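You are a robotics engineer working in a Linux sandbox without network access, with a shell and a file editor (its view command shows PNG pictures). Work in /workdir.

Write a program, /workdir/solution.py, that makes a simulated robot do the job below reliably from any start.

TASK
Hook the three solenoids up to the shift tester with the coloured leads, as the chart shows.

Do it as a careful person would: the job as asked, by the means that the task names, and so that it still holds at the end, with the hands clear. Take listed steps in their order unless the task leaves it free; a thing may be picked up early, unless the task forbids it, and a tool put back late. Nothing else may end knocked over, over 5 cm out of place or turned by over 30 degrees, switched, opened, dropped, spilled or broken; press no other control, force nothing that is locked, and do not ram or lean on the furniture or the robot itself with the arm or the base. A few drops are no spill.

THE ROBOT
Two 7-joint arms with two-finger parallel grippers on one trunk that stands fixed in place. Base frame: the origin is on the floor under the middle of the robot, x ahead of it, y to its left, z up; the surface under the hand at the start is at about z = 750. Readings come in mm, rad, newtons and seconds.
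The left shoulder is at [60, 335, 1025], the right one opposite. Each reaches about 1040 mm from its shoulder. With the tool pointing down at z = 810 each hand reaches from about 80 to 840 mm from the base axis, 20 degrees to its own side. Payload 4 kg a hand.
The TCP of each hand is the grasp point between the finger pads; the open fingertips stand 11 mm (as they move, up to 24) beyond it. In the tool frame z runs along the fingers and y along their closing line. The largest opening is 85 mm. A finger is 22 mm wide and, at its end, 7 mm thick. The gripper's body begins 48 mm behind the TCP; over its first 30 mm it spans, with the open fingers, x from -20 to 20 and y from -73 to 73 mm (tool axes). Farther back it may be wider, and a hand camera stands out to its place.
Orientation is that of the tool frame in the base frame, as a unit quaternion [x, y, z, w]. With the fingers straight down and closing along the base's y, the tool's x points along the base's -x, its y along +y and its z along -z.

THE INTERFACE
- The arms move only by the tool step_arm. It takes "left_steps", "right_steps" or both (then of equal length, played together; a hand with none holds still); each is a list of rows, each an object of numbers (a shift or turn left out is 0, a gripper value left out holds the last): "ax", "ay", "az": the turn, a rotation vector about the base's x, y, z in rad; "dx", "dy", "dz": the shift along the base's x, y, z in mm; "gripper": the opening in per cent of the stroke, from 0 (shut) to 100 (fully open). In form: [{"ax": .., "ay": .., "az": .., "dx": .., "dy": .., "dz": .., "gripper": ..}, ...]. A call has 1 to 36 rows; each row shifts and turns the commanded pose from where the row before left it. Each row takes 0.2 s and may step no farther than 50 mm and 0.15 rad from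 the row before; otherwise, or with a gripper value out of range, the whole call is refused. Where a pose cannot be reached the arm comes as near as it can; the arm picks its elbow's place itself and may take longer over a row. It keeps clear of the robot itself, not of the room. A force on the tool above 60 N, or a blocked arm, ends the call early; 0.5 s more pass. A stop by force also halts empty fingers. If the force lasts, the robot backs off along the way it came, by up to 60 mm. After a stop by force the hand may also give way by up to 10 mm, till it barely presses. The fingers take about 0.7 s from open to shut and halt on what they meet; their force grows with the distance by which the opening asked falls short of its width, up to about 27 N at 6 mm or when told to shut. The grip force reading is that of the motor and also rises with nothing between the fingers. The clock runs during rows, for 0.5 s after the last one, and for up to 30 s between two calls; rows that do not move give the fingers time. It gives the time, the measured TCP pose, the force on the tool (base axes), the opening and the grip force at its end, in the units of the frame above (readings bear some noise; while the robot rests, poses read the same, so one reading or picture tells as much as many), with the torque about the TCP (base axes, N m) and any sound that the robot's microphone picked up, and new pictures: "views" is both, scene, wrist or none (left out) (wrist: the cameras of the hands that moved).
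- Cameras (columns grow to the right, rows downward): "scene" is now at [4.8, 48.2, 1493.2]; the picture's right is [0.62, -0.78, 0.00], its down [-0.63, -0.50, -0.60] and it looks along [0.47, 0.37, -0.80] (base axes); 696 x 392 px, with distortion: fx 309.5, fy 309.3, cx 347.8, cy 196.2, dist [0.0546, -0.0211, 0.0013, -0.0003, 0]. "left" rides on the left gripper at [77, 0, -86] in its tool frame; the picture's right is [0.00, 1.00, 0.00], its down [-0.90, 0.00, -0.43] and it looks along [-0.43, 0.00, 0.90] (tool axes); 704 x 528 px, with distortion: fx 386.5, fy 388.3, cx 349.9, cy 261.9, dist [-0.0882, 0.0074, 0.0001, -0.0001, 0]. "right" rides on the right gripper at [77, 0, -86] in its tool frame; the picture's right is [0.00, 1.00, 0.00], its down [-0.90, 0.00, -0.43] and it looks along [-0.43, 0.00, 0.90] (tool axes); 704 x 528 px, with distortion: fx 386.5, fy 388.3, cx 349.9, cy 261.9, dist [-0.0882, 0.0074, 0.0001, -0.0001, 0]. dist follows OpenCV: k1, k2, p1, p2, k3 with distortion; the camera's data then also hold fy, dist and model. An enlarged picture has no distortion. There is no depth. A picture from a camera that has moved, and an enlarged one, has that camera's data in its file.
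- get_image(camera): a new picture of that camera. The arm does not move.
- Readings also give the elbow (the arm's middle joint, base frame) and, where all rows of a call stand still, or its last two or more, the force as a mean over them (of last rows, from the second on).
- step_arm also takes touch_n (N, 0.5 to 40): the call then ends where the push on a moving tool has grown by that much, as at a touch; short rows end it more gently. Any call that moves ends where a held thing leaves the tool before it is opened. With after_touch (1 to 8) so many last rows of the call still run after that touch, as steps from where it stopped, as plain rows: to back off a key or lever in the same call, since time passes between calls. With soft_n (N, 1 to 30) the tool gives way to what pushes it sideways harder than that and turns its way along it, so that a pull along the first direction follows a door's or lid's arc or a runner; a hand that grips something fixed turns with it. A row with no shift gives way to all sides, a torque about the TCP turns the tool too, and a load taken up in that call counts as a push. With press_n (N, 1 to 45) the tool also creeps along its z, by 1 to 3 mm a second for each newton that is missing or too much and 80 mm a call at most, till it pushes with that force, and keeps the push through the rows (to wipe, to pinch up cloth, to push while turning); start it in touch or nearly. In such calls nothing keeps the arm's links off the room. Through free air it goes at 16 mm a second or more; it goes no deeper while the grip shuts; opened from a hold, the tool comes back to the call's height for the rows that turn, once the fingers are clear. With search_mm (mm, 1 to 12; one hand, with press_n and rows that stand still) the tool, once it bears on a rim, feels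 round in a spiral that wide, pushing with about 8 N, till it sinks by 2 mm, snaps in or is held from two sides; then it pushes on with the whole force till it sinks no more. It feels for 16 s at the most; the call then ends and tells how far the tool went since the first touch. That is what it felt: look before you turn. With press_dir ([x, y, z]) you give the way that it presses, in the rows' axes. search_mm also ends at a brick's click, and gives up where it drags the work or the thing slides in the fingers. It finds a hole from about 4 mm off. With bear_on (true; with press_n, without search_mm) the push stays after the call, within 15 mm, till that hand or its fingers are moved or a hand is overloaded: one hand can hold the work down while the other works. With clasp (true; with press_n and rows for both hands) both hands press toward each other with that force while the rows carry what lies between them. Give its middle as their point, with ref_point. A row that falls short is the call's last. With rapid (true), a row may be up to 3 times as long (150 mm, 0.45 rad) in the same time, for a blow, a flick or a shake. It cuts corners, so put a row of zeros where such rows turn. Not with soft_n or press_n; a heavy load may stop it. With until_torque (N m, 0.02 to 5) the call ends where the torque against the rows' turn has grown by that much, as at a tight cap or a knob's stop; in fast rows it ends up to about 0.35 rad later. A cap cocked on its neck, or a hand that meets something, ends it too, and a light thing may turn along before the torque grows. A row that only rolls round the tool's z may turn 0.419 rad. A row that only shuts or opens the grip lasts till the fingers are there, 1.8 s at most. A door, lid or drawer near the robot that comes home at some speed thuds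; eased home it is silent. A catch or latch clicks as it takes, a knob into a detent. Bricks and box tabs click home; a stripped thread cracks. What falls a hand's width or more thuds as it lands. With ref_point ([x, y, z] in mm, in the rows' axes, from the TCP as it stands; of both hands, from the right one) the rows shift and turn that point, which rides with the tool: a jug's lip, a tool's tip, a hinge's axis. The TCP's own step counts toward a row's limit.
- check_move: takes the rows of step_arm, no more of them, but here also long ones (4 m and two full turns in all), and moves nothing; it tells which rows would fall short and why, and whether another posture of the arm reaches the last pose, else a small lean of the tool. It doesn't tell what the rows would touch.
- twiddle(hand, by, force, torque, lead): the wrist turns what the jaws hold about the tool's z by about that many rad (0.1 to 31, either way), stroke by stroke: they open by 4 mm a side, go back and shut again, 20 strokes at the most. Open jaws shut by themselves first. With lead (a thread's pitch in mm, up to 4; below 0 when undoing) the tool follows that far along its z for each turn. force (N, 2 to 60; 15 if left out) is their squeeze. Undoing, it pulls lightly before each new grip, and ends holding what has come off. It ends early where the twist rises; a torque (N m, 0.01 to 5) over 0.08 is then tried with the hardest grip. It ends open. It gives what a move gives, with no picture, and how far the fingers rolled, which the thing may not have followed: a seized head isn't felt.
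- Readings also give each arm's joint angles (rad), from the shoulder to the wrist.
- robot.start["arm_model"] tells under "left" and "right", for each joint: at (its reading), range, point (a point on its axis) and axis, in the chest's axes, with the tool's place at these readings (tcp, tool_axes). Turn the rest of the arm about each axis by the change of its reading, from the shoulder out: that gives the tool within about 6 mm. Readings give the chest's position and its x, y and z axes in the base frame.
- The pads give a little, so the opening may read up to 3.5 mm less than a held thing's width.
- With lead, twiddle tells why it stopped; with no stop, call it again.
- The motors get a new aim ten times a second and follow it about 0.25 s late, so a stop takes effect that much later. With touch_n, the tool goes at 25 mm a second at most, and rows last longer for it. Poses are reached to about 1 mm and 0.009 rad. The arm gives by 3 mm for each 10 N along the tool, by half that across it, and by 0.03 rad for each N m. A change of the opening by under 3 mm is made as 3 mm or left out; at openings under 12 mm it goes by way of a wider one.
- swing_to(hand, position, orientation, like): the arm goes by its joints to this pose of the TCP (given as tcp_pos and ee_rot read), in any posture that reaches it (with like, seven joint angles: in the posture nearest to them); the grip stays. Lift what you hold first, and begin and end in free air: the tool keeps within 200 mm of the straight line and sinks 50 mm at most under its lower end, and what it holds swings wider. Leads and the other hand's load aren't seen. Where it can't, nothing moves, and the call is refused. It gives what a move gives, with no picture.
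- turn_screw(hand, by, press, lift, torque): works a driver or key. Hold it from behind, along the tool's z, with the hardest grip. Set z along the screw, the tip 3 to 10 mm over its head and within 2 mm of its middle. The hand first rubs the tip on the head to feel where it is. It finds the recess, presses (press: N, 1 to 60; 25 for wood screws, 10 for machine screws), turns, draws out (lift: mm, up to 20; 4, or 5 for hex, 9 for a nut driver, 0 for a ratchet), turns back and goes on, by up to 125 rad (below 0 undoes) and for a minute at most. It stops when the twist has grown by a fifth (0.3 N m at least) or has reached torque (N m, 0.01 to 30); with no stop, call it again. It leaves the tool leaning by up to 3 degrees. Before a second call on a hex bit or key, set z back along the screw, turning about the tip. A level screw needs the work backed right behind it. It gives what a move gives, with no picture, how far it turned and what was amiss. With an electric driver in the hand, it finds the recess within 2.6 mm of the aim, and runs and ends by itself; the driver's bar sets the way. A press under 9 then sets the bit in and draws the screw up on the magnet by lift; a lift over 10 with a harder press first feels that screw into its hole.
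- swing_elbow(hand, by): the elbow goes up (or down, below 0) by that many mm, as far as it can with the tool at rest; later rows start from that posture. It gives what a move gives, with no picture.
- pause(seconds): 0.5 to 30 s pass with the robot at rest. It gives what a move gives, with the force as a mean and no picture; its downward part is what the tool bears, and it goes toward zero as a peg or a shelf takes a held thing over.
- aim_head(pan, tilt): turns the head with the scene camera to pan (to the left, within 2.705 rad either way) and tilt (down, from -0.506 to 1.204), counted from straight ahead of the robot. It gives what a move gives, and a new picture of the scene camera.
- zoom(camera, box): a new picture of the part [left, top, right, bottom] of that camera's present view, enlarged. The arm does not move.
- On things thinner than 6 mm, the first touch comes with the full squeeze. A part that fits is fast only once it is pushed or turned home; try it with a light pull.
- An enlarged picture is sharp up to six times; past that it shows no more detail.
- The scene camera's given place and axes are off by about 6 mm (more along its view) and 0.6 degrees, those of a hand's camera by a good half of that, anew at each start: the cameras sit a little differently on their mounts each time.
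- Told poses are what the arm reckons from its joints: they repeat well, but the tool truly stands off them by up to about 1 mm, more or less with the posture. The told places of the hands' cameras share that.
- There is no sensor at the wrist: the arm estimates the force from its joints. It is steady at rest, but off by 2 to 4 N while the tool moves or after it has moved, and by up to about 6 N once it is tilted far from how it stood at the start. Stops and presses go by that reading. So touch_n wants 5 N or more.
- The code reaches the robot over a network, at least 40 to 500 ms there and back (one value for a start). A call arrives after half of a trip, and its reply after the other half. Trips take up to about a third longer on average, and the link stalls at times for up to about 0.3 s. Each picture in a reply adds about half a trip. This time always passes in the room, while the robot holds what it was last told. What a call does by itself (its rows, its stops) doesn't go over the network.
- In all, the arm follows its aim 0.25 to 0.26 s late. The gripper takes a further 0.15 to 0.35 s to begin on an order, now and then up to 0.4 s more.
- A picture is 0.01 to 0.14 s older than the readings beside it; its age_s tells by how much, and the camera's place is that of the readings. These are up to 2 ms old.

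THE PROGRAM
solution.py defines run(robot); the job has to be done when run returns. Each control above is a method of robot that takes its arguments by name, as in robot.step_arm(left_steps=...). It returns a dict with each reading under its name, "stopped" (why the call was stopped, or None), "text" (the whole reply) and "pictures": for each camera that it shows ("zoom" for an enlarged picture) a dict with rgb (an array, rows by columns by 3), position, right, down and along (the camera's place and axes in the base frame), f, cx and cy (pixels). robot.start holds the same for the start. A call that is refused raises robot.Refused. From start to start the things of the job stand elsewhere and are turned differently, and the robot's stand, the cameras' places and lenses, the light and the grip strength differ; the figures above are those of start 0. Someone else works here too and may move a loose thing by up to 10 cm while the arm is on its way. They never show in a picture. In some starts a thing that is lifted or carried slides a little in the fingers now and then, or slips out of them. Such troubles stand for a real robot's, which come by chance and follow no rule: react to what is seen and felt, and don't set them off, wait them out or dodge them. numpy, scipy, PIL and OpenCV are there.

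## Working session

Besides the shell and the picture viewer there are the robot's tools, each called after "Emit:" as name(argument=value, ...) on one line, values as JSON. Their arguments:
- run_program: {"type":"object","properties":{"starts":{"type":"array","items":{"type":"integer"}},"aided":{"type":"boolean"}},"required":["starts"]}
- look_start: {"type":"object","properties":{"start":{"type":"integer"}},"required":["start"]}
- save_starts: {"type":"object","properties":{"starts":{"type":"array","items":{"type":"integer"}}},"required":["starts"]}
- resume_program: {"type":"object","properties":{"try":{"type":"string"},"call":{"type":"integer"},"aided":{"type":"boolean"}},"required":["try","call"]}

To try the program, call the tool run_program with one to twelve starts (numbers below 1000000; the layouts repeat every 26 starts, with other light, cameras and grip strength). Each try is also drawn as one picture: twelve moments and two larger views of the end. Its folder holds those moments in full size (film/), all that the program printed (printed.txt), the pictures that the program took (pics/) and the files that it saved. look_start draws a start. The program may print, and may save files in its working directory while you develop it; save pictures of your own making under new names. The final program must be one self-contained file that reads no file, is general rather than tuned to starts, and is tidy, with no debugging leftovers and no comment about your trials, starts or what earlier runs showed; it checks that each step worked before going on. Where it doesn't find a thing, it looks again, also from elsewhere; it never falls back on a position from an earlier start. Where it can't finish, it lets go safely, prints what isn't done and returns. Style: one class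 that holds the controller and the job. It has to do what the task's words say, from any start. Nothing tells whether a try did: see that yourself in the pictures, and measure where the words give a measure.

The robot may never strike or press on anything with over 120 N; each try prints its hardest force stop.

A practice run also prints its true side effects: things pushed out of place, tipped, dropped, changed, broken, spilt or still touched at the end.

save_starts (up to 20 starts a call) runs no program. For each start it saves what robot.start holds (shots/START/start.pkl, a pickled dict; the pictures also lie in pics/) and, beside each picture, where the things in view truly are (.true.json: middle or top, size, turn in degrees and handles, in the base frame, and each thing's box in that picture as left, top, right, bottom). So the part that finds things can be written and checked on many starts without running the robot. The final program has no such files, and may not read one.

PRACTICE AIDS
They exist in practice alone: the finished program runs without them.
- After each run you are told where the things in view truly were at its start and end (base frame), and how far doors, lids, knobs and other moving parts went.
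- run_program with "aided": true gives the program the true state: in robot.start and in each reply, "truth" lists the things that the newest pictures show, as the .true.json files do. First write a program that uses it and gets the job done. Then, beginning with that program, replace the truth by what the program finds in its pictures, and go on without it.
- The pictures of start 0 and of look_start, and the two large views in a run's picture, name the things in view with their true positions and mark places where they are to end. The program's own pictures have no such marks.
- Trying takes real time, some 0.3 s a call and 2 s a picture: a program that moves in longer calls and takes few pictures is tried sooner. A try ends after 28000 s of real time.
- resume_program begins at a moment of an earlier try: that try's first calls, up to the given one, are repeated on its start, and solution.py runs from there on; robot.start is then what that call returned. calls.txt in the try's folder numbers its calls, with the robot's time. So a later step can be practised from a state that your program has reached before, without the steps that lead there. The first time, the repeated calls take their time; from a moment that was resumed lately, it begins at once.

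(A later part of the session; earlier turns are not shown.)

View /workdir/tmp/v.png

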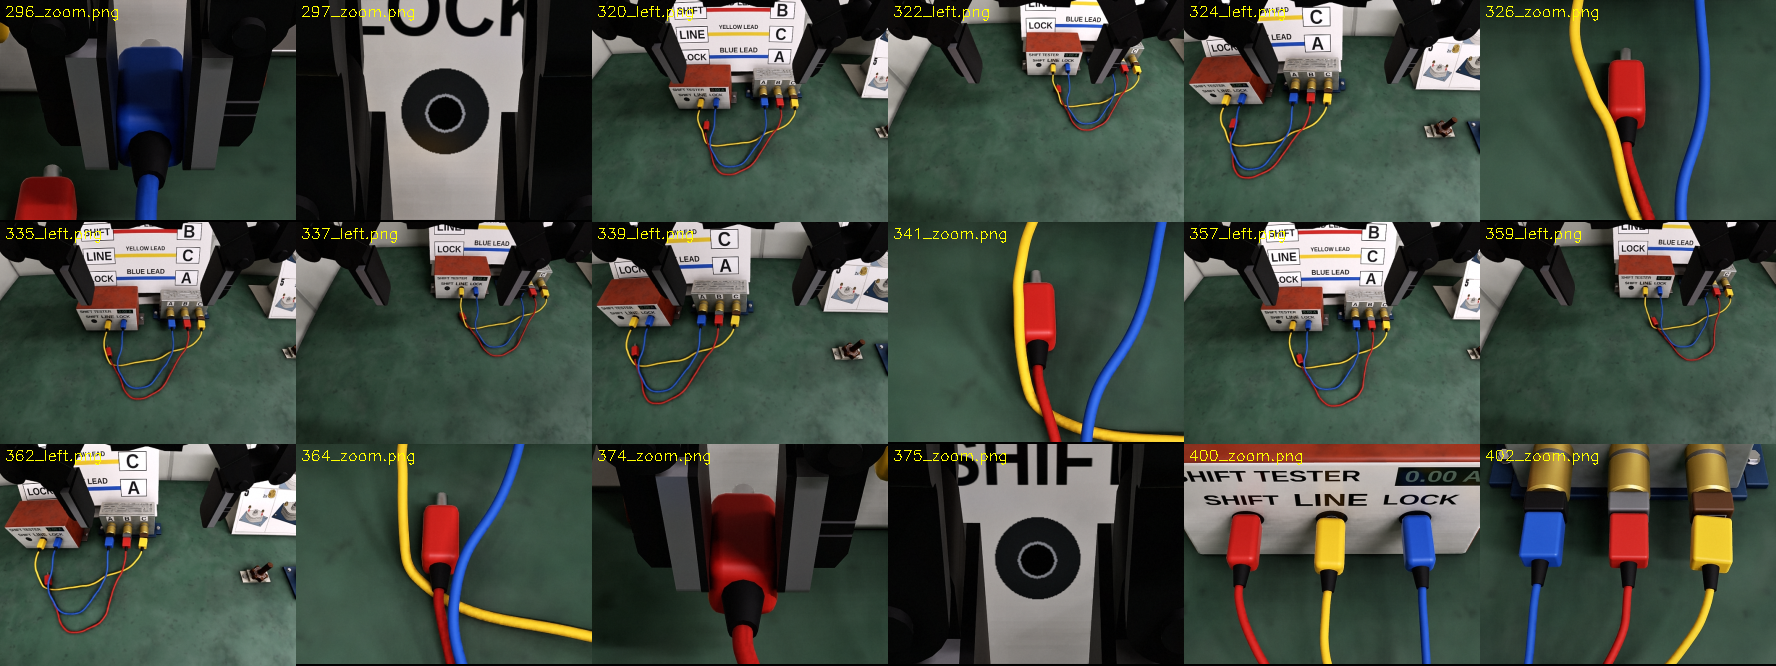

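```bash
cd /workdir && wc -l src/*.py solution.py && cat src/a_head.py
```

```text
   331 src/a_head.py
    55 src/b_chart.py
   257 src/c_leads.py
   580 src/d_job.py
  1223 solution.py
  2446 total
"""Hooks three solenoids up to the shift tester with the coloured leads, as the chart shows.

The left arm does the work, led by its hand camera. Lengths are in mm, angles in rad.
A pose is a pair (position, rotation matrix) in the base frame. The x axis of a plug runs
along its nose, that of a unit (the tester, the valve body) into its sockets.
"""
import contextlib
import functools
import itertools
from collections import Counter

import cv2
import numpy as np
from scipy import ndimage
from scipy.optimize import least_squares
from scipy.spatial import cKDTree
from scipy.spatial.transform import Rotation

UP = np.array([0.0, 0.0, 1.0])
FINGERS_DOWN = np.diag([-1.0, 1.0, -1.0])
STROKE = 85.0
BENCH_Z = 750.0
LEAN = 0.26                  # the fingers lean toward a plug's nose by this much
SOCKET_GAP = 45.0
SOCKET_HEIGHT = 48.0
CHART_LEAN = 0.55
CLEAR_HEIGHT = 140.0         # this high over the bench the hand passes over everything
STANDOFF = 44.0              # from a plug's tip to its socket while the camera takes aim
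FINGER = 24.0                # how far the nearly shut fingers reach beyond the TCP
DEEP, SHALLOW = 19.5, 25.0   # the TCP's height over a plug's middle; a shallow grip stays above lying cables
WIDEST_YAW = 2.6
MOST_STEPS = 30
# Where the hand surveys the bench from (x, y and z from the foot of the units, and its lean).
STATIONS = [(-220, 0, 340, 0.2), (-300, 170, 330, 0.1), (-170, -170, 310, 0.1),
            (-130, 250, 290, 0.1), (-330, -190, 330, 0.0), (-210, -110, 170, 0.6), (-400, 60, 330, 0.0)]
# The left arm's joint angles at a position over the bench; they leave the wrist room to turn both ways.
WORK_POSTURE, WORK_POSITION = [-1.06, 0.79, -1.66, 1.67, -2.2, -1.36, -0.66], np.array([520.0, 400.0, 1030.0])
RIGHT_REST = np.array([330.0, -380.0, 1080.0])   # here the right hand is out of the way

# A plug's body (length, width, height), the radius of its edges and the length of its nose.
PLUGS = {"round": {"size": (28.0, 15.0, 15.0), "edge": 3.5, "nose": 10.0},
         "flat": {"size": (26.0, 20.0, 15.0), "edge": 2.0, "nose": 9.0}}

RELIEF_RADIUS, RELIEF_LENGTH = 4.3, 16.0
RELIEF_GAP = 15.0            # the fingers' opening round a strain relief
CABLE = 4.5
LYING, HANGING = (2.5,), (20, 26, 32, 38, 44)   # the heights at which to look for cables
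GRAZE = 0.2                  # how closely an outline follows a plug

# The boxes that the units fill, as ranges of x, y and z from the middle socket.
BOXES = {"round": [((0, 84), (-84, 84), (-48, 52)), ((20, 64), (-104, 104), (-48, -40))],
         "flat": [((0, 48), (-58, 58), (-13, 13)), ((47, 108), (-73, 73), (-48, 42)),
                  ((38, 118), (-96, 96), (-48, -36))]}
SEATED_BOX = ((-45, 0), (-11, 11), (-8, 8))

# Each lead's colour, as the channel that is strong in it and the one that is weak.
COLOURS = {"red": (0, 1), "yellow": (0, 2), "blue": (2, 0)}


# ---------------------------------------------------------------- geometry

def turn(axis, angle):
    """The rotation matrix about "x", "y" or "z"; several angles give several matrices."""
    return Rotation.from_rotvec(np.multiply.outer(angle, np.eye(3)["xyz".index(axis)])).as_matrix()


def tool_axes(yaw, lean=LEAN):
    """The tool with its camera behind the fingers, which lean toward the heading yaw."""
    return turn("z", yaw) @ turn("y", -lean) @ FINGERS_DOWN


def heading(vector):
    return float(np.arctan2(vector[1], vector[0]))


def unit_vector(vector):
    return vector / max(np.linalg.norm(vector), 1e-9)


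def place(pose, points):
    """Points given in the frame of a pose, in the base frame."""
    return np.asarray(points, float) @ pose[1].T + pose[0]


def local(pose, points):
    """Points given in the base frame, in the frame of a pose."""
    return (np.asarray(points, float) - pose[0]) @ pose[1]


def chain(pose, inner):
    """A pose given in the frame of another, in the base frame."""
    return place(pose, inner[0]), pose[1] @ inner[1]


def inverse(pose):
    return -pose[0] @ pose[1], pose[1].T


def shifted(pose, shift):
    return pose[0] + shift, pose[1]


def corners(box):
    return np.array(list(itertools.product(*box)), float)


def yaw_of(axes):
    """The heading that the tool faces."""
    return heading([axes[1, 1], -axes[0, 1]])


def poses_between(start, end, stride):
    """Evenly spaced poses of the tool from one to another; its heading never passes through the back."""
    yaws = [yaw_of(start[1]), yaw_of(end[1])]
    upright = turn("z", -yaws[0]) @ start[1]
    tilt = Rotation.from_matrix(turn("z", -yaws[1]) @ end[1] @ upright.T).as_rotvec()
    shift = end[0] - start[0]
    count = int(max(np.linalg.norm(shift) / stride, np.hypot(yaws[1] - yaws[0], np.linalg.norm(tilt)) / 0.11)) + 1
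    return [(start[0] + t * shift,
             turn("z", np.interp(t, (0, 1), yaws)) @ Rotation.from_rotvec(t * tilt).as_matrix() @ upright)
            for t in np.linspace(0, 1, count + 1)]


def rows_through(poses):
    return [row(b[0] - a[0], Rotation.from_matrix(b[1] @ a[1].T).as_rotvec()) for a, b in itertools.pairwise(poses)]


def row(shift, twist=(0, 0, 0)):
    return dict(zip(("dx", "dy", "dz", "ax", "ay", "az"), map(float, np.r_[shift, twist])))


# ---------------------------------------------------------------- cameras

def make_view(picture, gains=1.0):
    left, _, right = np.linalg.svd(np.column_stack([picture[k] for k in ("right", "down", "along")]))
    told = (np.array(picture["position"], float), left @ right)
    return {"rgb": np.clip(picture["rgb"] * gains + 0.5, 0, 255).astype(np.uint8), "told": told, "pose": told,
            "f": np.array([picture["f"], picture.get("fy", picture["f"])]),
            "c": np.array([picture["cx"], picture["cy"]]),
            "dist": np.array(picture.get("dist", np.zeros(5)), float)}


def mounted(view, error):
    """The view with the error of the camera's mount (a shift and a turn) taken out."""
    position, axes = view["told"]
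    return dict(view, pose=(position + axes @ error[:3], axes @ Rotation.from_rotvec(error[3:]).as_matrix()))


def project(view, points):
    """The pixels at which points show."""
    seen = local(view["pose"], points)
    flat = np.clip(seen[..., :2] / np.maximum(seen[..., 2:], 1.0), -1.6, 1.6)
    x, y = flat[..., 0], flat[..., 1]
    k1, k2, p1, p2, k3 = view["dist"]
    r2 = x * x + y * y
    gain = 1 + r2 * (k1 + r2 * (k2 + r2 * k3))
    bent = np.stack([x * gain + 2 * p1 * x * y + p2 * (r2 + 2 * x * x),
                     y * gain + 2 * p2 * x * y + p1 * (r2 + 2 * y * y)], axis=-1)
    return bent * view["f"] + view["c"]


def box_round(view, points):
    """The part of a view to enlarge, so that it shows the points."""
    pixels = project(view, points)
    whole = np.array(view["rgb"].shape[1::-1])
    size = whole * np.clip((np.ptp(pixels, axis=0) / whole).max(), 1 / 6, 1)
    corner = np.clip((pixels.min(axis=0) + pixels.max(axis=0) - size) / 2, 0, whole - size)
    return np.r_[corner, corner + size].astype(int).tolist()


def sample(image, pixels):
    """The image's values at a two-dimensional array of pixels; zero outside the image."""
    return cv2.remap(image, pixels.astype(np.float32), None, cv2.INTER_LINEAR)


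def plane_grid(middle, across, down, size, step):
    """Points that cover a rectangle, rows by columns."""
    u, v = (np.arange(-round(s / 2 / step), round(s / 2 / step) + 1) * step for s in size)
    return middle + u[None, :, None] * np.asarray(across) + v[:, None, None] * np.asarray(down)


def face_grid(unit, middle, size, step):
    """A grid on a unit's front, as one who faces it sees it."""
    return plane_grid(place(unit, middle), -unit[1][:, 1], -UP, size, step)


def grey(rgb):
    return rgb.astype(np.float32).mean(axis=2)


def disc(diameter):
    size = int(diameter) // 2 * 2 + 1
    return cv2.getStructuringElement(cv2.MORPH_ELLIPSE, (size, size))


def opened(mask, diameter):
    return cv2.morphologyEx(mask.astype(np.uint8), cv2.MORPH_OPEN, disc(diameter)) > 0


def blobs(mask, smallest=1, largest=np.inf):
    """The row and column indices of each connected patch within the given areas."""
    labels, _ = ndimage.label(mask, np.ones((3, 3)))
    patches = ndimage.value_indices(labels, ignore_value=0).values()
    return [patch for patch in patches if smallest <= len(patch[0]) <= largest]


def white_balance(rgb):
    """The gains of the three channels that make the lightest things in a picture white."""
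    pixels = rgb[rgb.max(axis=2) < 250].astype(float)
    white = np.median(pixels[pixels.sum(axis=1) >= np.percentile(pixels.sum(axis=1), 87)], axis=0)
    return np.clip(white.mean() / white, 0.85, 1.15)


def colour_mask(rgb, colour):
    red, green, blue = np.moveaxis(cv2.GaussianBlur(rgb.astype(np.float32), (0, 0), 0.6), 2, 0)
    if colour == "red":
        return (red > 1.45 * green + 8) & (red > 1.45 * blue + 8) & (green - blue < 0.3 * (red - blue))
    if colour == "yellow":
        return (green > 1.4 * blue + 10) & (red > 0.92 * green) & (green - blue > 0.47 * (red - blue))
    return (blue > 1.18 * green + 8) & (blue > 1.5 * red + 8)


# ---------------------------------------------------------------- the tester and the valve body

def rows_of_three(points):
    """The poses of all rows of three among the points that are spaced like sockets, best first."""
    rows = []
    for a, b, c in itertools.permutations(points, 3):
        if a[1] > c[1] and np.linalg.norm(a - c) < 2.5 * SOCKET_GAP:
            misfit = abs(np.linalg.norm(a - c) / 2 - SOCKET_GAP) + np.linalg.norm((a + c) / 2 - b)
            if misfit < 9 and abs(heading(a - c) - np.pi / 2) < 0.8:
                rows.append((misfit, (b, turn("z", heading(a - c) - np.pi / 2))))
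    return [pose for _, pose in sorted(rows, key=lambda entry: entry[0])]


def spot_units(view, bench):
    """Rough poses of the units that an overview shows, by the kind of plug that they take."""
    step = 1.0
    grid = plane_grid(np.array([700.0, view["pose"][0][1], bench + SOCKET_HEIGHT]),
                      [0, -1, 0], [-1, 0, 0], (900, 600), step)
    plan = sample(view["rgb"], project(view, grid))
    shade = cv2.GaussianBlur(grey(plan), (0, 0), 1.0)
    ground = cv2.morphologyEx(shade, cv2.MORPH_CLOSE, np.ones((1, 29)))
    dark = opened((shade < 0.55 * ground) & (ground > 50), 9)
    found = {}
    for pose in rows_of_three([grid[b].mean(axis=0) for b in blobs(dark, 120, 800)]):
        lid = plane_grid(place(pose, [40, 0, 52]), pose[1][:, 1], pose[1][:, 0], (130, 40), 5)
        if colour_mask(sample(view["rgb"], project(view, lid)), "red").mean() > 0.5:
            found.setdefault("round", pose)
    brass = opened(colour_mask(plan, "yellow"), 11)
    for pose in rows_of_three([grid[b].mean(axis=0) for b in blobs(brass, 250, 2000)]):
        found.setdefault("flat", (place(pose, [-42, 0, 0]), pose[1]))
    return found


def sockets_of(unit):
    """The middles of a unit's sockets, from left to right."""
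    return place(unit, [[0, SOCKET_GAP, 0], [0, 0, 0], [0, -SOCKET_GAP, 0]])


def socket_pattern(kind, step):
    """What a socket looks like from the front: a dark disc, or a light rim round a dark slot."""
    size = (18.4, 23) if kind == "round" else (18, 12)
    x, y, _ = np.moveaxis(np.abs(plane_grid(np.zeros(3), [1, 0, 0], [0, 1, 0], size, step)), 2, 0)
    if kind == "round":
        pattern = np.clip((np.hypot(x, y) - 8.5) / step + 0.5, 0, 1)
    else:
        beyond = np.maximum(x - 6.95, y - 3.95)
        pattern = np.exp(-(beyond / 0.4) ** 2) + 0.2 * (beyond > 0)
    return pattern.astype(np.float32)


def match_socket(view, unit, kind, size):
    """How well each place on a unit's front looks like a socket, with the grid of those places."""
    step = 0.2
    pattern = socket_pattern(kind, step)
    grid = face_grid(unit, [0, 0, 0], size, step)
    scores = cv2.matchTemplate(grey(sample(view["rgb"], project(view, grid))), pattern, cv2.TM_CCOEFF_NORMED)
    rows, columns = np.array(pattern.shape) // 2
    return scores, grid[rows:-rows, columns:-columns]


def peak(scores, grid):
    """The highest score, and its place in the grid to a fraction of a cell."""
    cell = np.array(np.unravel_index(scores[1:-1, 1:-1].argmax(), np.subtract(scores.shape, 2))) + 1
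    point = grid[tuple(cell)]
    for way in np.eye(2, dtype=int):
        before, top, after = (scores[tuple(cell + k * way)] for k in (-1, 0, 1))
        share = np.clip((before - after) / min(2 * (before + after - 2 * top), -1e-9), -0.5, 0.5)
        point = point + share * (grid[tuple(way)] - grid[0, 0])
    return scores[tuple(cell)], point


def see_sockets(view, unit, kind):
    """The pixels of a unit's three sockets in a view, or None."""
    ray = unit_vector(unit[0] - view["pose"][0])
    slack, gap = 20, round(SOCKET_GAP / 0.2)
    matches = []
    for depth in range(-24, 25, 8):
        scores, grid = match_socket(view, (unit[0] + depth * ray, unit[1]), kind, (170, 100))
        near = cv2.dilate(scores, np.ones((slack + 1, slack + 1)))
        together = (near[:, :-2 * gap] + scores[:, gap:-gap] + near[:, 2 * gap:])[slack:-slack, slack:-slack]
        top, left = np.unravel_index(together.argmax(), together.shape)
        windows = [np.s_[top:top + 2 * slack, left + k * gap:left + k * gap + 2 * slack] for k in range(3)]
        matches.append(list(zip(*(peak(scores[window], grid[window]) for window in windows))))
    scores, points = max(matches, key=lambda match: sum(match[0]))
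    return project(view, np.array(points)) if min(scores) > 0.6 else None


def adjust(sightings, units):
    """The error of the camera's mount and the units' poses that best explain all sightings.

    Also gives the worst misfit, in mm at the sockets.
    """
    kinds = list(units)

    def poses(values):
        return {kind: (v[:3], turn("z", v[3])) for kind, v in zip(kinds, values[6:].reshape(-1, 4))}

    def misfits(values):
        trial = poses(values)
        return np.concatenate([
            (project(mounted(view, values[:6]), sockets_of(trial[kind])) - pixels).ravel()
            * np.linalg.norm(view["told"][0] - units[kind][0]) / view["f"][0]
            for kind, view, pixels in sightings])

    first = np.concatenate([np.zeros(6)] + [np.r_[units[k][0], heading(units[k][1][:, 0])] for k in kinds])
    spread = np.r_[[3.0] * 3, [0.005] * 3, np.tile([30, 30, 1.0, 0.2], len(kinds))]
    best = least_squares(lambda v: np.r_[misfits(v) / 0.25, (v - first) / spread], first,
                         x_scale=spread, loss="soft_l1", f_scale=2.0).x
    return best[:6], poses(best), np.abs(misfits(best)).max()
```

```bash
cd /workdir && sed -n 1,420p src/d_job.py
```

```text
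# ---------------------------------------------------------------- the job

class HookUp:
    """Moves the left arm, looks through its camera and does the job.

    An end is a pair of a lead's colour and a kind of plug.
    """

    def __init__(self, robot):
        self.robot = robot
        self.state = robot.start
        self.lens = make_view(robot.start["pictures"]["left"])
        self.lens_in_tool = chain(inverse(self.tool()), self.lens["told"])
        self.mount = np.zeros(6)
        self.gains = np.ones(3)
        self.bench = BENCH_Z
        self.units = {}
        self.labels = {}
        self.wiring = {}
        self.seated = set()
        self.views = []
        self.plugs = {}
        self.failures = Counter()
        self.shifts = Counter()
        self.popped = False

    # ---- moving

    def tool(self, hand="left"):
        return (np.array(self.state[hand + "_tcp_pos"], float),
                Rotation.from_quat(self.state[hand + "_ee_rot"]).as_matrix())

    def force(self):
        return np.array(self.state["left_force"], float)

    def heard(self, sound):
        return any(line.startswith("heard") and sound in line for line in self.state["text"].splitlines())

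    def play(self, rows, hand="left", **options):
        """Plays any number of rows; tells whether they ran to their end."""
        for first in range(0, len(rows), 36):
            self.state = self.robot.step_arm(**{hand + "_steps": rows[first:first + 36]}, **options)
            self.popped |= self.heard("pop")
            if self.state["stopped"]:
                return False
        return True

    def go(self, *poses, gap=None, stride=35.0, hand="left", **options):
        """Moves in straight lines through the poses; tells whether the hand got to the last."""
        legs = itertools.pairwise((self.tool(hand), *poses))
        rows = [step for a, b in legs for step in rows_through(poses_between(a, b, stride))]
        if gap is not None:
            rows[0]["gripper"] = 100 * gap / STROKE
        return self.play(rows + [{}], hand, **options) and np.linalg.norm(self.tool(hand)[0] - poses[-1][0]) < 6

    def set_gap(self, gap):
        """Opens or shuts the fingers; gives the width at which they halt."""
        self.play([{"gripper": 100 * gap / STROKE}, {}])
        return self.state["left_gripper_width"]

    def rise(self):
        position, axes = self.tool()
        if position[2] < self.bench + CLEAR_HEIGHT - 5:
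            self.go((np.r_[position[:2], self.bench + CLEAR_HEIGHT], axes))

    def travel(self, pose, gap=STROKE):
        """Moves the empty hand to a pose high over the bench."""
        self.rise()
        return self.go(pose, gap=gap)

    def solids(self):
        """Everything that the hand has to keep clear of, as pairs of a pose and a box."""
        return ([(unit, box) for kind, unit in self.units.items() for box in BOXES[kind]]
                + [(self.socket(end), SEATED_BOX) for end in self.seated])

    def socket(self, end):
        unit = self.units[end[1]]
        return sockets_of(unit)[self.wiring[end]], unit[1]

    def loose_ends(self):
        return sorted(set(self.wiring) - self.seated)

    def neighbours(self, end=None):
        """The solids of the loose plugs, but for that of one end."""
        return [solid for other, plug in self.plugs.items() if other != end for solid in plug_solids(plug, other[1])]

    def has_room(self, pose, gap, margin=2.5):
        return abs(yaw_of(pose[1])) < WIDEST_YAW and clearance(self.solids(), pose, gap) > margin

    def way_is_clear(self, poses, gap):
        return all(self.has_room(pose, gap) for a, b in itertools.pairwise(poses) for pose in poses_between(a, b, 12))

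    def in_reach(self, poses):
        return "fall short" not in self.robot.check_move(left_steps=rows_through([self.tool(), *poses]))["text"]

    # ---- looking

    def facing(self, target, yaw, lean, distance):
        """The pose from which the hand camera sees a point from that far, clear of the fingers."""
        axes = tool_axes(yaw, lean)
        ray = axes @ self.lens_in_tool[1] @ unit_vector(np.array([0, -0.15, 1.0]))
        return target - distance * ray - axes @ self.lens_in_tool[0], axes

    def look(self, points=None):
        """A view from the hand camera; enlarged round the points, if there are any."""
        if points is None:
            picture = self.robot.get_image(camera="left")["pictures"]["left"]
        else:
            now = mounted(dict(self.lens, told=chain(self.tool(), self.lens_in_tool)), self.mount)
            picture = self.robot.zoom(camera="left", box=box_round(now, points))["pictures"]["zoom"]
        return mounted(make_view(picture, self.gains), self.mount)

    # ---- getting ready

    def take_posture(self):
        """Brings the left arm into its working posture."""
        position, axes = WORK_POSITION, tool_axes(0)
        for detour in ([-40, 40, 70], [40, -40, 30], [-100, 0, 30]):
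            with contextlib.suppress(self.robot.Refused):
                self.state = self.robot.swing_to(hand="left", position=position.tolist(), like=WORK_POSTURE,
                                                 orientation=Rotation.from_matrix(axes).as_quat().tolist())
            if np.abs(np.subtract(self.state["left_joint angles"], WORK_POSTURE)).max() < 1.0:
                return
            self.go((position + detour, axes))

    def find_units(self):
        """Finds the tester and the valve body, and calibrates the hand camera on their sockets."""
        for y in (400, 300, 520, 180):
            self.travel((np.array([470.0, y, 1080.0]), tool_axes(0, 0.45)))
            self.gains *= white_balance(self.look()["rgb"])
            rough = spot_units(self.look(), self.bench)
            if len(rough) < 2:
                continue
            sightings = {kind: self.sight(kind, unit) for kind, unit in rough.items()}
            if min(map(len, sightings.values())) < 3:
                continue
            mount, units, misfit = adjust(sum(sightings.values(), []), rough)
            if misfit < 2.0:
                self.mount, self.units = mount, units
                self.bench = np.mean([unit[0][2] for unit in units.values()]) - SOCKET_HEIGHT
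                for kind, unit in units.items():
                    views = [mounted(view, mount) for _, view, _ in sightings[kind]]
                    self.labels[kind] = read_labels(views, unit, kind)
                return True
        return False

    def sight(self, kind, unit):
        """Looks at a unit's sockets from several sides."""
        sightings = []
        for yaw, lean, distance in ((0, 0.7, 210), (0.55, 0.45, 210), (-0.55, 0.45, 210), (0, LEAN, 210)):
            self.travel(self.facing(unit[0], heading(unit[1][:, 0]) + yaw, lean, distance))
            view = self.look(place(unit, corners([(0, 55), (-70, 70), (-15, 40)])))
            pixels = see_sockets(view, unit, kind)
            if pixels is not None:
                sightings.append((kind, view, pixels))
        return sightings

    def find_wiring(self):
        """Reads the chart, which stands behind the units."""
        behind = np.mean([place(unit, [215, -15, 105]) for unit in self.units.values()], axis=0)
        for aside, distance in ((0, 450), (-80, 420), (80, 420), (-180, 470), (180, 470)):
            middle = behind + [0, aside, 0]
            self.travel(self.facing(middle, 0, 0.8, distance))
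            view = self.look(middle + corners([(0, 0), (-290, 290), (-110, 110)]))
            self.wiring = read_chart(view, middle, self.labels)
            if self.wiring:
                return True
        return False

    # ---- finding the loose plugs

    def foot(self):
        """The point on the bench between the fronts of the units."""
        return np.r_[np.mean([unit[0][:2] for unit in self.units.values()], axis=0), self.bench]

    def area(self, height):
        """A grid over the part of the bench where the leads can lie."""
        return plane_grid(self.foot() + [-170, 0, height], [1, 0, 0], [0, 1, 0], (600, 1000), 1.0)

    def survey(self, loose):
        """Takes views of the bench till they show the loose ends, and notes how these lie."""
        self.views, fits = [], []
        for x, y, z, lean in STATIONS:
            self.travel((self.foot() + [x, y, z], tool_axes(0, lean)))
            view = mark_leads(self.look(), self.solids())
            self.views.append(view)
            for colour in {colour for colour, _ in loose}:
                kinds = [kind for kind in PLUGS if (colour, kind) in loose]
                spots = plug_spots(view, colour, self.area(8))
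                seen = [see_plug(view, colour, kinds, spot, self.bench) for spot in spots]
                fits += [(colour, *fit) for fit in seen if fit]
            self.plugs = {}
            for colour, kind, plug, _ in sorted(fits, key=lambda fit: fit[3]):
                if all(np.linalg.norm(plug[0] - other[0]) > 12 for other in self.plugs.values()):
                    self.plugs.setdefault((colour, kind), plug)
            if len(self.views) >= 3 and len(self.plugs) == len(loose):
                return

    def look_closely(self, end):
        """Looks at a plug from over its cable and notes how it lies; gives the view, or None if it isn't there."""
        colour, kind = end
        plug = self.plugs[end]
        self.travel(self.facing(plug[0], np.clip(heading(plug[1][:, 0]), -2.4, 2.4), LEAN, 240))
        view = self.look(place(on_bench(plug, self.bench), corners([(-50, 60), (-45, 45), (0, 0)])))
        seen = see_plug(view, colour, PLUGS, plug[0], self.bench, np.pi / 32)
        if seen is None or seen[0] != kind or np.linalg.norm(seen[1][0] - plug[0]) > 15:
            return None
        self.plugs[end] = seen[1]
        self.views.append(mark_leads(view, self.solids()))
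        return self.views[-1]

    def hidden_end(self, end):
        """A guess at an end that wasn't made out: where its cable gets farthest from the other end."""
        area = self.area(CABLE / 2)
        points = area[opened(filled(self.views, end[0], area), 2)]
        if not len(points):
            return None
        other = (end[0], "flat" if end[1] == "round" else "round")
        start = self.plugs.get(other, self.socket(other))[0]
        return points[np.argmax(np.linalg.norm(points - start, axis=1))], np.eye(3)

    def is_cramped(self, end, plug):
        """Whether the units or the plugs in them leave the hand no room to take a plug."""
        gap = PLUGS[end[1]]["size"][1] + 10
        return not all(self.has_room(plug_grip(pose, SHALLOW), gap) for pose in (plug, on_bench(plug, plug[0][2])))

    def crowding(self, end, plug, spare=0.0):
        """How badly the other leads' plugs and hanging cables are in the way of a grip on a plug."""
        width = PLUGS[end[1]]["size"][1]
        lack = spare - 3 - clearance(self.neighbours(end), plug_grip(plug, SHALLOW), width + 10)
        hanging = clutter(self.views, end[0], on_bench(plug, self.bench), width + spare, HANGING)
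        return 5 * max(lack, 0) + np.sqrt(hanging)

    def drawback(self, end, plug):
        """How bad a place would be for a loose plug."""
        x, y, _ = plug[0] - self.foot()
        amiss = [min(x + 105, 270 - abs(y)), x + 20, 350 - plug[0][0], abs(y) - 350,
                 100 * (abs(heading(plug[1][:, 0])) - 2.1)]
        amiss += [np.linalg.norm(plug[0] - place(self.socket(other), [-70, 0, 0])) - 320
                  for other in self.seated if other[0] == end[0]]
        return 2 * np.maximum(amiss, 0).sum() + self.crowding(end, plug, 10.0)

    # ---- taking and moving

    def set_down_at(self, pose, gap, slack):
        """Lowers the fingers to a pose till they touch; tells whether they got to within the slack of it."""
        back = np.cross(turn("z", yaw_of(pose[1]))[:, 0], pose[1][:, 1])
        above = shifted(pose, 25 * back)
        if self.travel(shifted(above, 90 * UP), gap) and self.go(shifted(above, 40 * UP)):
            if self.go(above, shifted(pose, 11 * back), touch_n=8):
                self.go(pose, stride=2.5, touch_n=6)
        return np.linalg.norm(self.tool()[0] - pose[0]) < slack

    def take(self, grip, width, slack):
        """Sets the fingers down round a thing and shuts them; tells whether they hold it."""
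        if self.set_down_at(grip, width + 10, slack) and -3 < self.set_gap(0) - width < 3.5:
            return True
        self.set_gap(width + 10)
        return False

    def lay_down(self, grip, width):
        """Lowers what the fingers hold, and opens them so wide that it can't stay wedged between them."""
        self.go(shifted(grip, 1.5 * UP), stride=10, touch_n=6)
        gaps = [gap for gap in (width + 25, width + 16) if self.has_room(self.tool(), gap)]
        self.set_gap(max(gaps, default=width + 9))

    def press_flat(self, kind, hold):
        """Presses a plug that the fingers have caught askew flat on the bench; gives its new pose in the hand."""
        spot = on_bench(chain(self.tool(), hold), self.bench + PLUGS[kind]["size"][2] / 2)
        level = chain(spot, inverse(hold))
        if self.go(shifted(level, 7 * UP), stride=10, touch_n=10):
            self.go(shifted(level, -2 * UP), stride=2, touch_n=6)
            self.play([{}] * 12, press_n=26)
        hold = chain(inverse(self.tool()), shifted(spot, (self.tool()[0] - level[0]) * [1, 1, 0]))
        self.play([row(12 * UP)] * 2 + [{}])
        return hold

    def cable_grips(self, end, plug):
        """Poses in which the fingers have room to take a lead's cable, the nearest to its plug first."""
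        area = self.area(CABLE / 2)
        for spot in cable_spots(filled(self.views, end[0], area), area, plug[0]):
            for way in (spot[1][:, 0], -spot[1][:, 0]):
                grip = (spot[0] + FINGER * UP, tool_axes(heading(way), 0))
                if (self.has_room(grip, CABLE + 10) and clearance(self.neighbours(), grip, CABLE + 10) > 0
                        and clutter(self.views, end[0], spot, CABLE, LYING + HANGING) == 0
                        and self.in_reach([shifted(grip, 115 * UP), grip])):
                    yield grip
                    break

    def open_place(self, end, plug, grip):
        """Where to move a grip on the cable, so that the plug comes to lie free; None if it can't move."""
        arm = plug[0] - grip[0]
        toward = unit_vector(arm * [1, 1, 0])
        follows = np.clip(1.25 - arm @ toward / 200, 0.3, 1)
        tethers = [place(self.socket(other), [-70, 0, 0]) for other in self.seated if other[0] == end[0]]
        options = []
        for length, way, twist in itertools.product((50, 75, 100, 130, 160), np.arange(12) * np.pi / 6,
                                                    (0, 0.8, -0.8) if follows > 0.9 else (0,)):
            shift, turned = turn("z", way)[:, 0] * length, turn("z", twist)
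            drawn = toward * min(shift @ toward, 0)
            moved = (grip[0] + turned @ arm + drawn + follows * (shift - drawn), turned @ plug[1])
            goal = (grip[0] + shift, turned @ grip[1])
            strain = sum(max(np.linalg.norm(goal[0] - tether) + arm @ toward - 320, 0) for tether in tethers)
            options.append((0.2 * length + 15 * abs(twist) + 2 * strain + self.drawback(end, moved), goal))
        for _, goal in sorted(options, key=lambda option: option[0])[:20]:
            if self.way_is_clear([grip, goal], CABLE + 10):
                return goal
        return None

    def shift_aside(self, end):
        """Takes a lead by its cable and moves it into the open; tells whether there was a grip to try."""
        plug = self.plugs.get(end) or self.hidden_end(end)
        if plug is None:
            return False
        first = 2 * (self.shifts[end] % 3)
        for grip in itertools.islice(self.cable_grips(end, plug), first, first + 3):
            goal = self.open_place(end, plug, grip)
            if goal is None:
                continue
            if self.take(shifted(grip, -3.5 * UP), CABLE, slack=7):
                if self.go(shifted(grip, 40 * UP), touch_n=10):
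                    self.go(shifted(goal, 40 * UP), touch_n=10)
                position, axes = self.tool()
                self.lay_down((np.r_[position[:2], grip[0][2] + 2], axes), CABLE)
            return True
        return False

    def nudge(self, end):
        """Sets the shut fingers on a plug and slides it toward more room; tells whether there was a way to."""
        if end not in self.plugs or self.look_closely(end) is None:
            return False
        plug = self.plugs[end]
        top = plug[0] + (extent(plug[1], end[1], UP) / 2 + FINGER) * UP
        options = []
        for way, yaw in itertools.product(np.arange(12) * np.pi / 6, (heading(plug[1][:, 0]), 0.0)):
            shift = turn("z", heading(plug[1][:, 0]) + way)[:, 0] * 40
            start = (top, tool_axes(yaw, 0))
            if self.way_is_clear([start, shifted(start, shift)], 0.0):
                follows = 0.35 + 0.35 * abs(np.sin(way))
                cost = self.drawback(end, shifted(plug, follows * shift)) + self.crowding(end, shifted(plug, shift / 5))
                options.append((cost - 5 * follows + (yaw == 0), start, shift))
        if not options:
            return False
        _, start, shift = min(options, key=lambda option: option[0])
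        if self.set_down_at(shifted(start, -4 * UP), 0.0, slack=10):
            self.play([row(-1.2 * UP)] + [row(shift / 12)] * 12)
        return True

    def roll_over(self, end):
        """Takes a connector that stands on its side by its strain relief, and rolls it onto its face.

        The hand rolls toward the robot first and the other way next time; where the arm needs the room,
        it also turns the connector toward the units.
        """
        plug = self.plugs[end]
        relief, yaw = place(plug, [-27, 0, 0]), heading(plug[1][:, 0])
        first = np.copysign(1, -yaw) * (-1) ** self.failures[end]
        for side, last_yaw in itertools.product((first, -first), (yaw, 0.0)):
            stages = ((0, yaw, -0.45), (20, yaw, -0.2), (20, last_yaw, 0.3), (10, last_yaw, 0.95))
            way = [relief_grip(relief + lift * UP, course, side * roll) for lift, course, roll in stages]
            away = shifted(way[-1], 15 * UP - 30 * way[-1][1][:, 2])
            if self.way_is_clear(way, RELIEF_GAP) and self.in_reach([*way, away]):
                if self.set_down_at(way[0], RELIEF_GAP, slack=4) and self.set_gap(0) > CABLE - 2:
                    self.go(*way[1:], touch_n=10)
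                self.set_gap(RELIEF_GAP)
                self.go(shifted(self.tool(), away[0] - way[-1][0]), touch_n=10)
                self.travel((WORK_POSITION, tool_axes(0)))
                self.take_posture()
                return

    # ---- plugging in

    def hand_at(self, socket, kind, hold, depth, offset=(0, 0)):
        """The tool's pose that puts the tip of the held plug that deep into a socket."""
        middle = [depth - PLUGS[kind]["size"][0] / 2 - PLUGS[kind]["nose"], *offset]
        return chain((place(socket, middle), socket[1]), inverse(hold))

    def way_to(self, goal, gap):
        """Poses that lead the held plug from the bench, over the other leads, to a pose before its socket."""
        position, axes = self.tool()
        for height, back in itertools.product((90, 120, 150), (25, 75)):
            level, lane = self.bench + height, goal[0][0] - back
            way = [(np.r_[position[:2], level], axes),
                   (np.array([min(position[0], lane), position[1], level]), axes),
                   (np.array([lane, goal[0][1], level]), goal[1]),
                   (np.r_[goal[0][:2], level], goal[1])]
            if self.way_is_clear(way, gap):
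                break
        return [pose for k, pose in enumerate(way) if k != 1 or position[0] > lane] + [goal]

    def take_aim(self, end, hold):
        """The socket and the plug in the hand as the camera sees them now; None if the plug is amiss."""
        colour, kind = end
        guess = chain(self.tool(), hold)
        plug = see_held(self.look(place(guess, corners([(-24, 26), (-12, 12), (-10, 11)]))), colour, kind, guess)
        if plug is None:
            return None, None
        socket = self.socket(end)
        view = self.look(place(socket, corners([(0, 0), (-15, 15), (-16, 16)])))
        score, point = peak(*match_socket(view, socket, kind, (25, 29) if kind == "round" else (25, 19)))
        return (point, socket[1]) if score > 0.55 else socket, chain(inverse(self.tool()), plug)

    def push_home(self, socket, kind, hold, offset):
        """Pushes the plug into its socket; tells whether it snapped in. It ends with no push left."""
        axis = socket[1][:, 0]
        for depth in (-8, -4, -1.5):
            self.go(self.hand_at(socket, kind, hold, depth, offset), stride=10)
        entry, rest = self.tool()[0] + 1.5 * axis, self.force()
        snapped, push, aside = False, 0.0, np.zeros(3)
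        for _ in range(26):
            self.play([row(1.4 * axis + (0.08 * aside if push > 4 else 0))])
            load = self.force() - rest
            push, depth = -load @ axis, (self.tool()[0] - entry) @ axis
            aside, snapped = load + push * axis, self.heard("snap")
            if snapped or push > 28 or (push > 11 and depth < 2.2) or depth > PLUGS[kind]["nose"] + 4:
                break
        for _ in range(5):
            load = self.force() - rest
```

```bash
cd /workdir && sed -n 420,580p src/d_job.py
```

```text
            load = self.force() - rest
            if np.linalg.norm(load) < 4:
                break
            self.play([row(load * [0.42, 0.12, 0.12])])
        return snapped

    def insert(self, end, hold):
        """Takes aim and pushes, a few times if need be; tells whether the plug is in and let go of."""
        kind, width = end[1], PLUGS[end[1]]["size"][1]
        for offset in ((0, 0), (0, 0), (0, 1.3), (0, -1.3), (1.3, 0), (-1.3, 0)):
            socket, hold = self.take_aim(end, hold)
            if hold is None or not self.has_room(self.hand_at(socket, kind, hold, PLUGS[kind]["nose"]), width, 1.0):
                return False
            if self.push_home(socket, kind, hold, offset):
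                self.set_gap(width + 7)
                self.go(shifted(self.tool(), 30 * UP - 6 * socket[1][:, 0]), stride=10)
                return True
            self.go(self.hand_at(socket, kind, hold, -STANDOFF), stride=10)
        return False

    def plug_in(self, end, grip):
        """Takes a plug from the bench and plugs it in; if that fails, it is laid back."""
        kind, width = end[1], PLUGS[end[1]]["size"][1]
        plug = gripped(self.plugs[end])
        if not self.take(grip, width, slack=max(SHALLOW + 3 - local(plug, grip[0])[2], 4)):
            return
        up = plug[1][:, 2]
        hold = chain(inverse(shifted(grip, (self.tool()[0] - grip[0]) @ up * up)), plug)
        if is_on_edge(self.plugs[end], kind) or self.state["left_gripper_width"] > width + 0.7:
            hold = self.press_flat(kind, hold)
        way = self.way_to(self.hand_at(self.socket(end), kind, hold, -STANDOFF), width)
        passed = list(itertools.takewhile(lambda pose: self.go(pose, touch_n=10), way))
        if len(passed) == len(way) and self.insert(end, hold):
            self.seated.add(end)
        elif self.state["left_gripper_width"] > 2:
            for pose in reversed(passed):
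                self.go(pose, touch_n=12)
            self.lay_down(grip, width)

    def check_seated(self):
        """Looks at the plugs in their sockets, and counts only those as seated that are seen to be home."""
        self.popped = False
        for kind, unit in self.units.items():
            doubtful = {end for end in self.seated if end[1] == kind}
            for yaw, lean in ((0, 0.15), (0.6, 0.0), (-0.6, 0.0)):
                if doubtful:
                    self.travel(self.facing(place(unit, [-14, 0, 0]), heading(unit[1][:, 0]) + yaw, lean, 230))
                    view = self.look(place(unit, corners([(-50, 15), (-70, 70), (0, 0)])))
                    doubtful = {end for end in doubtful if not is_home(view, *end, self.socket(end))}
            self.seated -= doubtful

    # ---- the order of the work

    def rank(self, end):
        """Leads that the others would bury come first, then a lead that is begun, then the inner leads.

        Flat connectors go before round plugs, which fit however the cable is twisted.
        """
        colour, kind = end
        places = [plug[0] - self.foot() for other, plug in self.plugs.items() if other[0] == colour]
        exposed = any(x > -135 and abs(y) < 210 for x, y, _ in places)
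        begun = any(other[0] == colour for other in self.seated)
        span = np.linalg.norm(self.socket((colour, "round"))[0] - self.socket((colour, "flat"))[0])
        return self.failures[end] // 2, not exposed, not begun, kind != "flat", round(span / 20), -self.plugs[end][0][0]

    def is_due(self, end):
        """Whether to try an end as it lies.

        A round plug waits till its lead's connector lies flat: once it is in, the lead can't be rolled.
        """
        flat = (end[0], "flat")
        ready = flat in (end, *self.seated) or (flat in self.plugs and not is_on_edge(self.plugs[flat], "flat"))
        return ready and self.failures[end] <= 2 * self.shifts[end] + 1

    def make_room(self, end, ways):
        """Tries the ways to free an end, with another one first each time; tells whether one was taken."""
        taken = any(way(end) for way in (ways if self.shifts[end] % 2 == 0 else ways[::-1]))
        self.shifts[end] += 1
        return taken

    def best_grip(self, end, view):
        """The deepest grip on a plug for which a close view shows room."""
        plug, width = self.plugs[end], PLUGS[end[1]]["size"][1]
        if is_on_edge(plug, end[1]) and self.has_room(edge_grip(plug, self.bench), width + 10):
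            return edge_grip(plug, self.bench)
        deep = plug_grip(plug, DEEP)
        free = (abs(roll_of(plug)) < 0.1 and self.has_room(deep, width + 10)
                and clearance(self.neighbours(end), deep, width + 10) > 0
                and clutter([view], end[0], on_bench(plug, self.bench), width, LYING) == 0)
        return deep if free else plug_grip(plug, SHALLOW)

    def try_end(self, end):
        """Plugs an end in, or lays it flat, unless a close look shows it hemmed in; tells whether it was touched."""
        allowed = 6.5 + 3 * max(self.shifts[end] - 1, 0)
        if self.is_cramped(end, self.plugs[end]) or self.crowding(end, self.plugs[end]) > allowed + 12:
            return False
        view = self.look_closely(end)
        plug = self.plugs[end]
        if view is None or self.is_cramped(end, plug) or self.crowding(end, plug) > allowed:
            return False
        if abs(roll_of(plug)) > 1.25:
            self.roll_over(end)
        else:
            self.plug_in(end, self.best_grip(end, view))
        self.failures[end] += end not in self.seated
        return True

    def next_step(self):
        """Surveys the bench, then frees one loose end or plugs it in."""
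        loose = self.loose_ends()
        self.survey(loose)
        ends = sorted(self.plugs, key=self.rank)
        for end in ends:
            if self.shifts[end] < 3 and self.is_cramped(end, self.plugs[end]):
                if self.make_room(end, [self.shift_aside, self.nudge]):
                    return
        if any(self.try_end(end) for end in ends if self.is_due(end)):
            return
        for end in sorted(loose, key=lambda end: self.shifts[end]):
            if self.make_room(end, [self.nudge, self.shift_aside]):
                return

    def work(self):
        """Does the job; tells what is left undone, or gives None."""
        self.go((RIGHT_REST, FINGERS_DOWN), hand="right")
        self.take_posture()
        if not self.find_units():
            return "the tester and the valve body were not found; nothing is hooked up"
        if not self.find_wiring():
            return "the chart could not be read; nothing is hooked up"
        for _ in range(MOST_STEPS):
            self.next_step()
            if self.popped or not self.loose_ends():
                self.check_seated()
                if not self.loose_ends():
                    return None
        return self.unplugged()

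    def unplugged(self):
        names = [f"the {colour} lead's {kind} plug" for colour, kind in self.loose_ends()]
        return "not plugged in: " + (", ".join(names) if self.wiring else "all three leads")

    def let_go(self):
        """Lays down what the fingers may still hold, and lifts the open hand clear."""
        width = self.state["left_gripper_width"]
        if width > 2 and self.state["left_finger_force"] > 10:
            position, axes = self.tool()
            self.lay_down((np.r_[position[:2], self.bench + FINGER], axes), width)
        self.rise()
        self.set_gap(STROKE)


def run(robot):
    job = HookUp(robot)
    try:
        amiss = job.work()
    except robot.Refused as refusal:
        amiss = f"a call was refused ({refusal}); {job.unplugged()}"
    with contextlib.suppress(robot.Refused):
        job.let_go()
    print("Not done: " + amiss if amiss else "All three leads are hooked up as the chart shows.")
```

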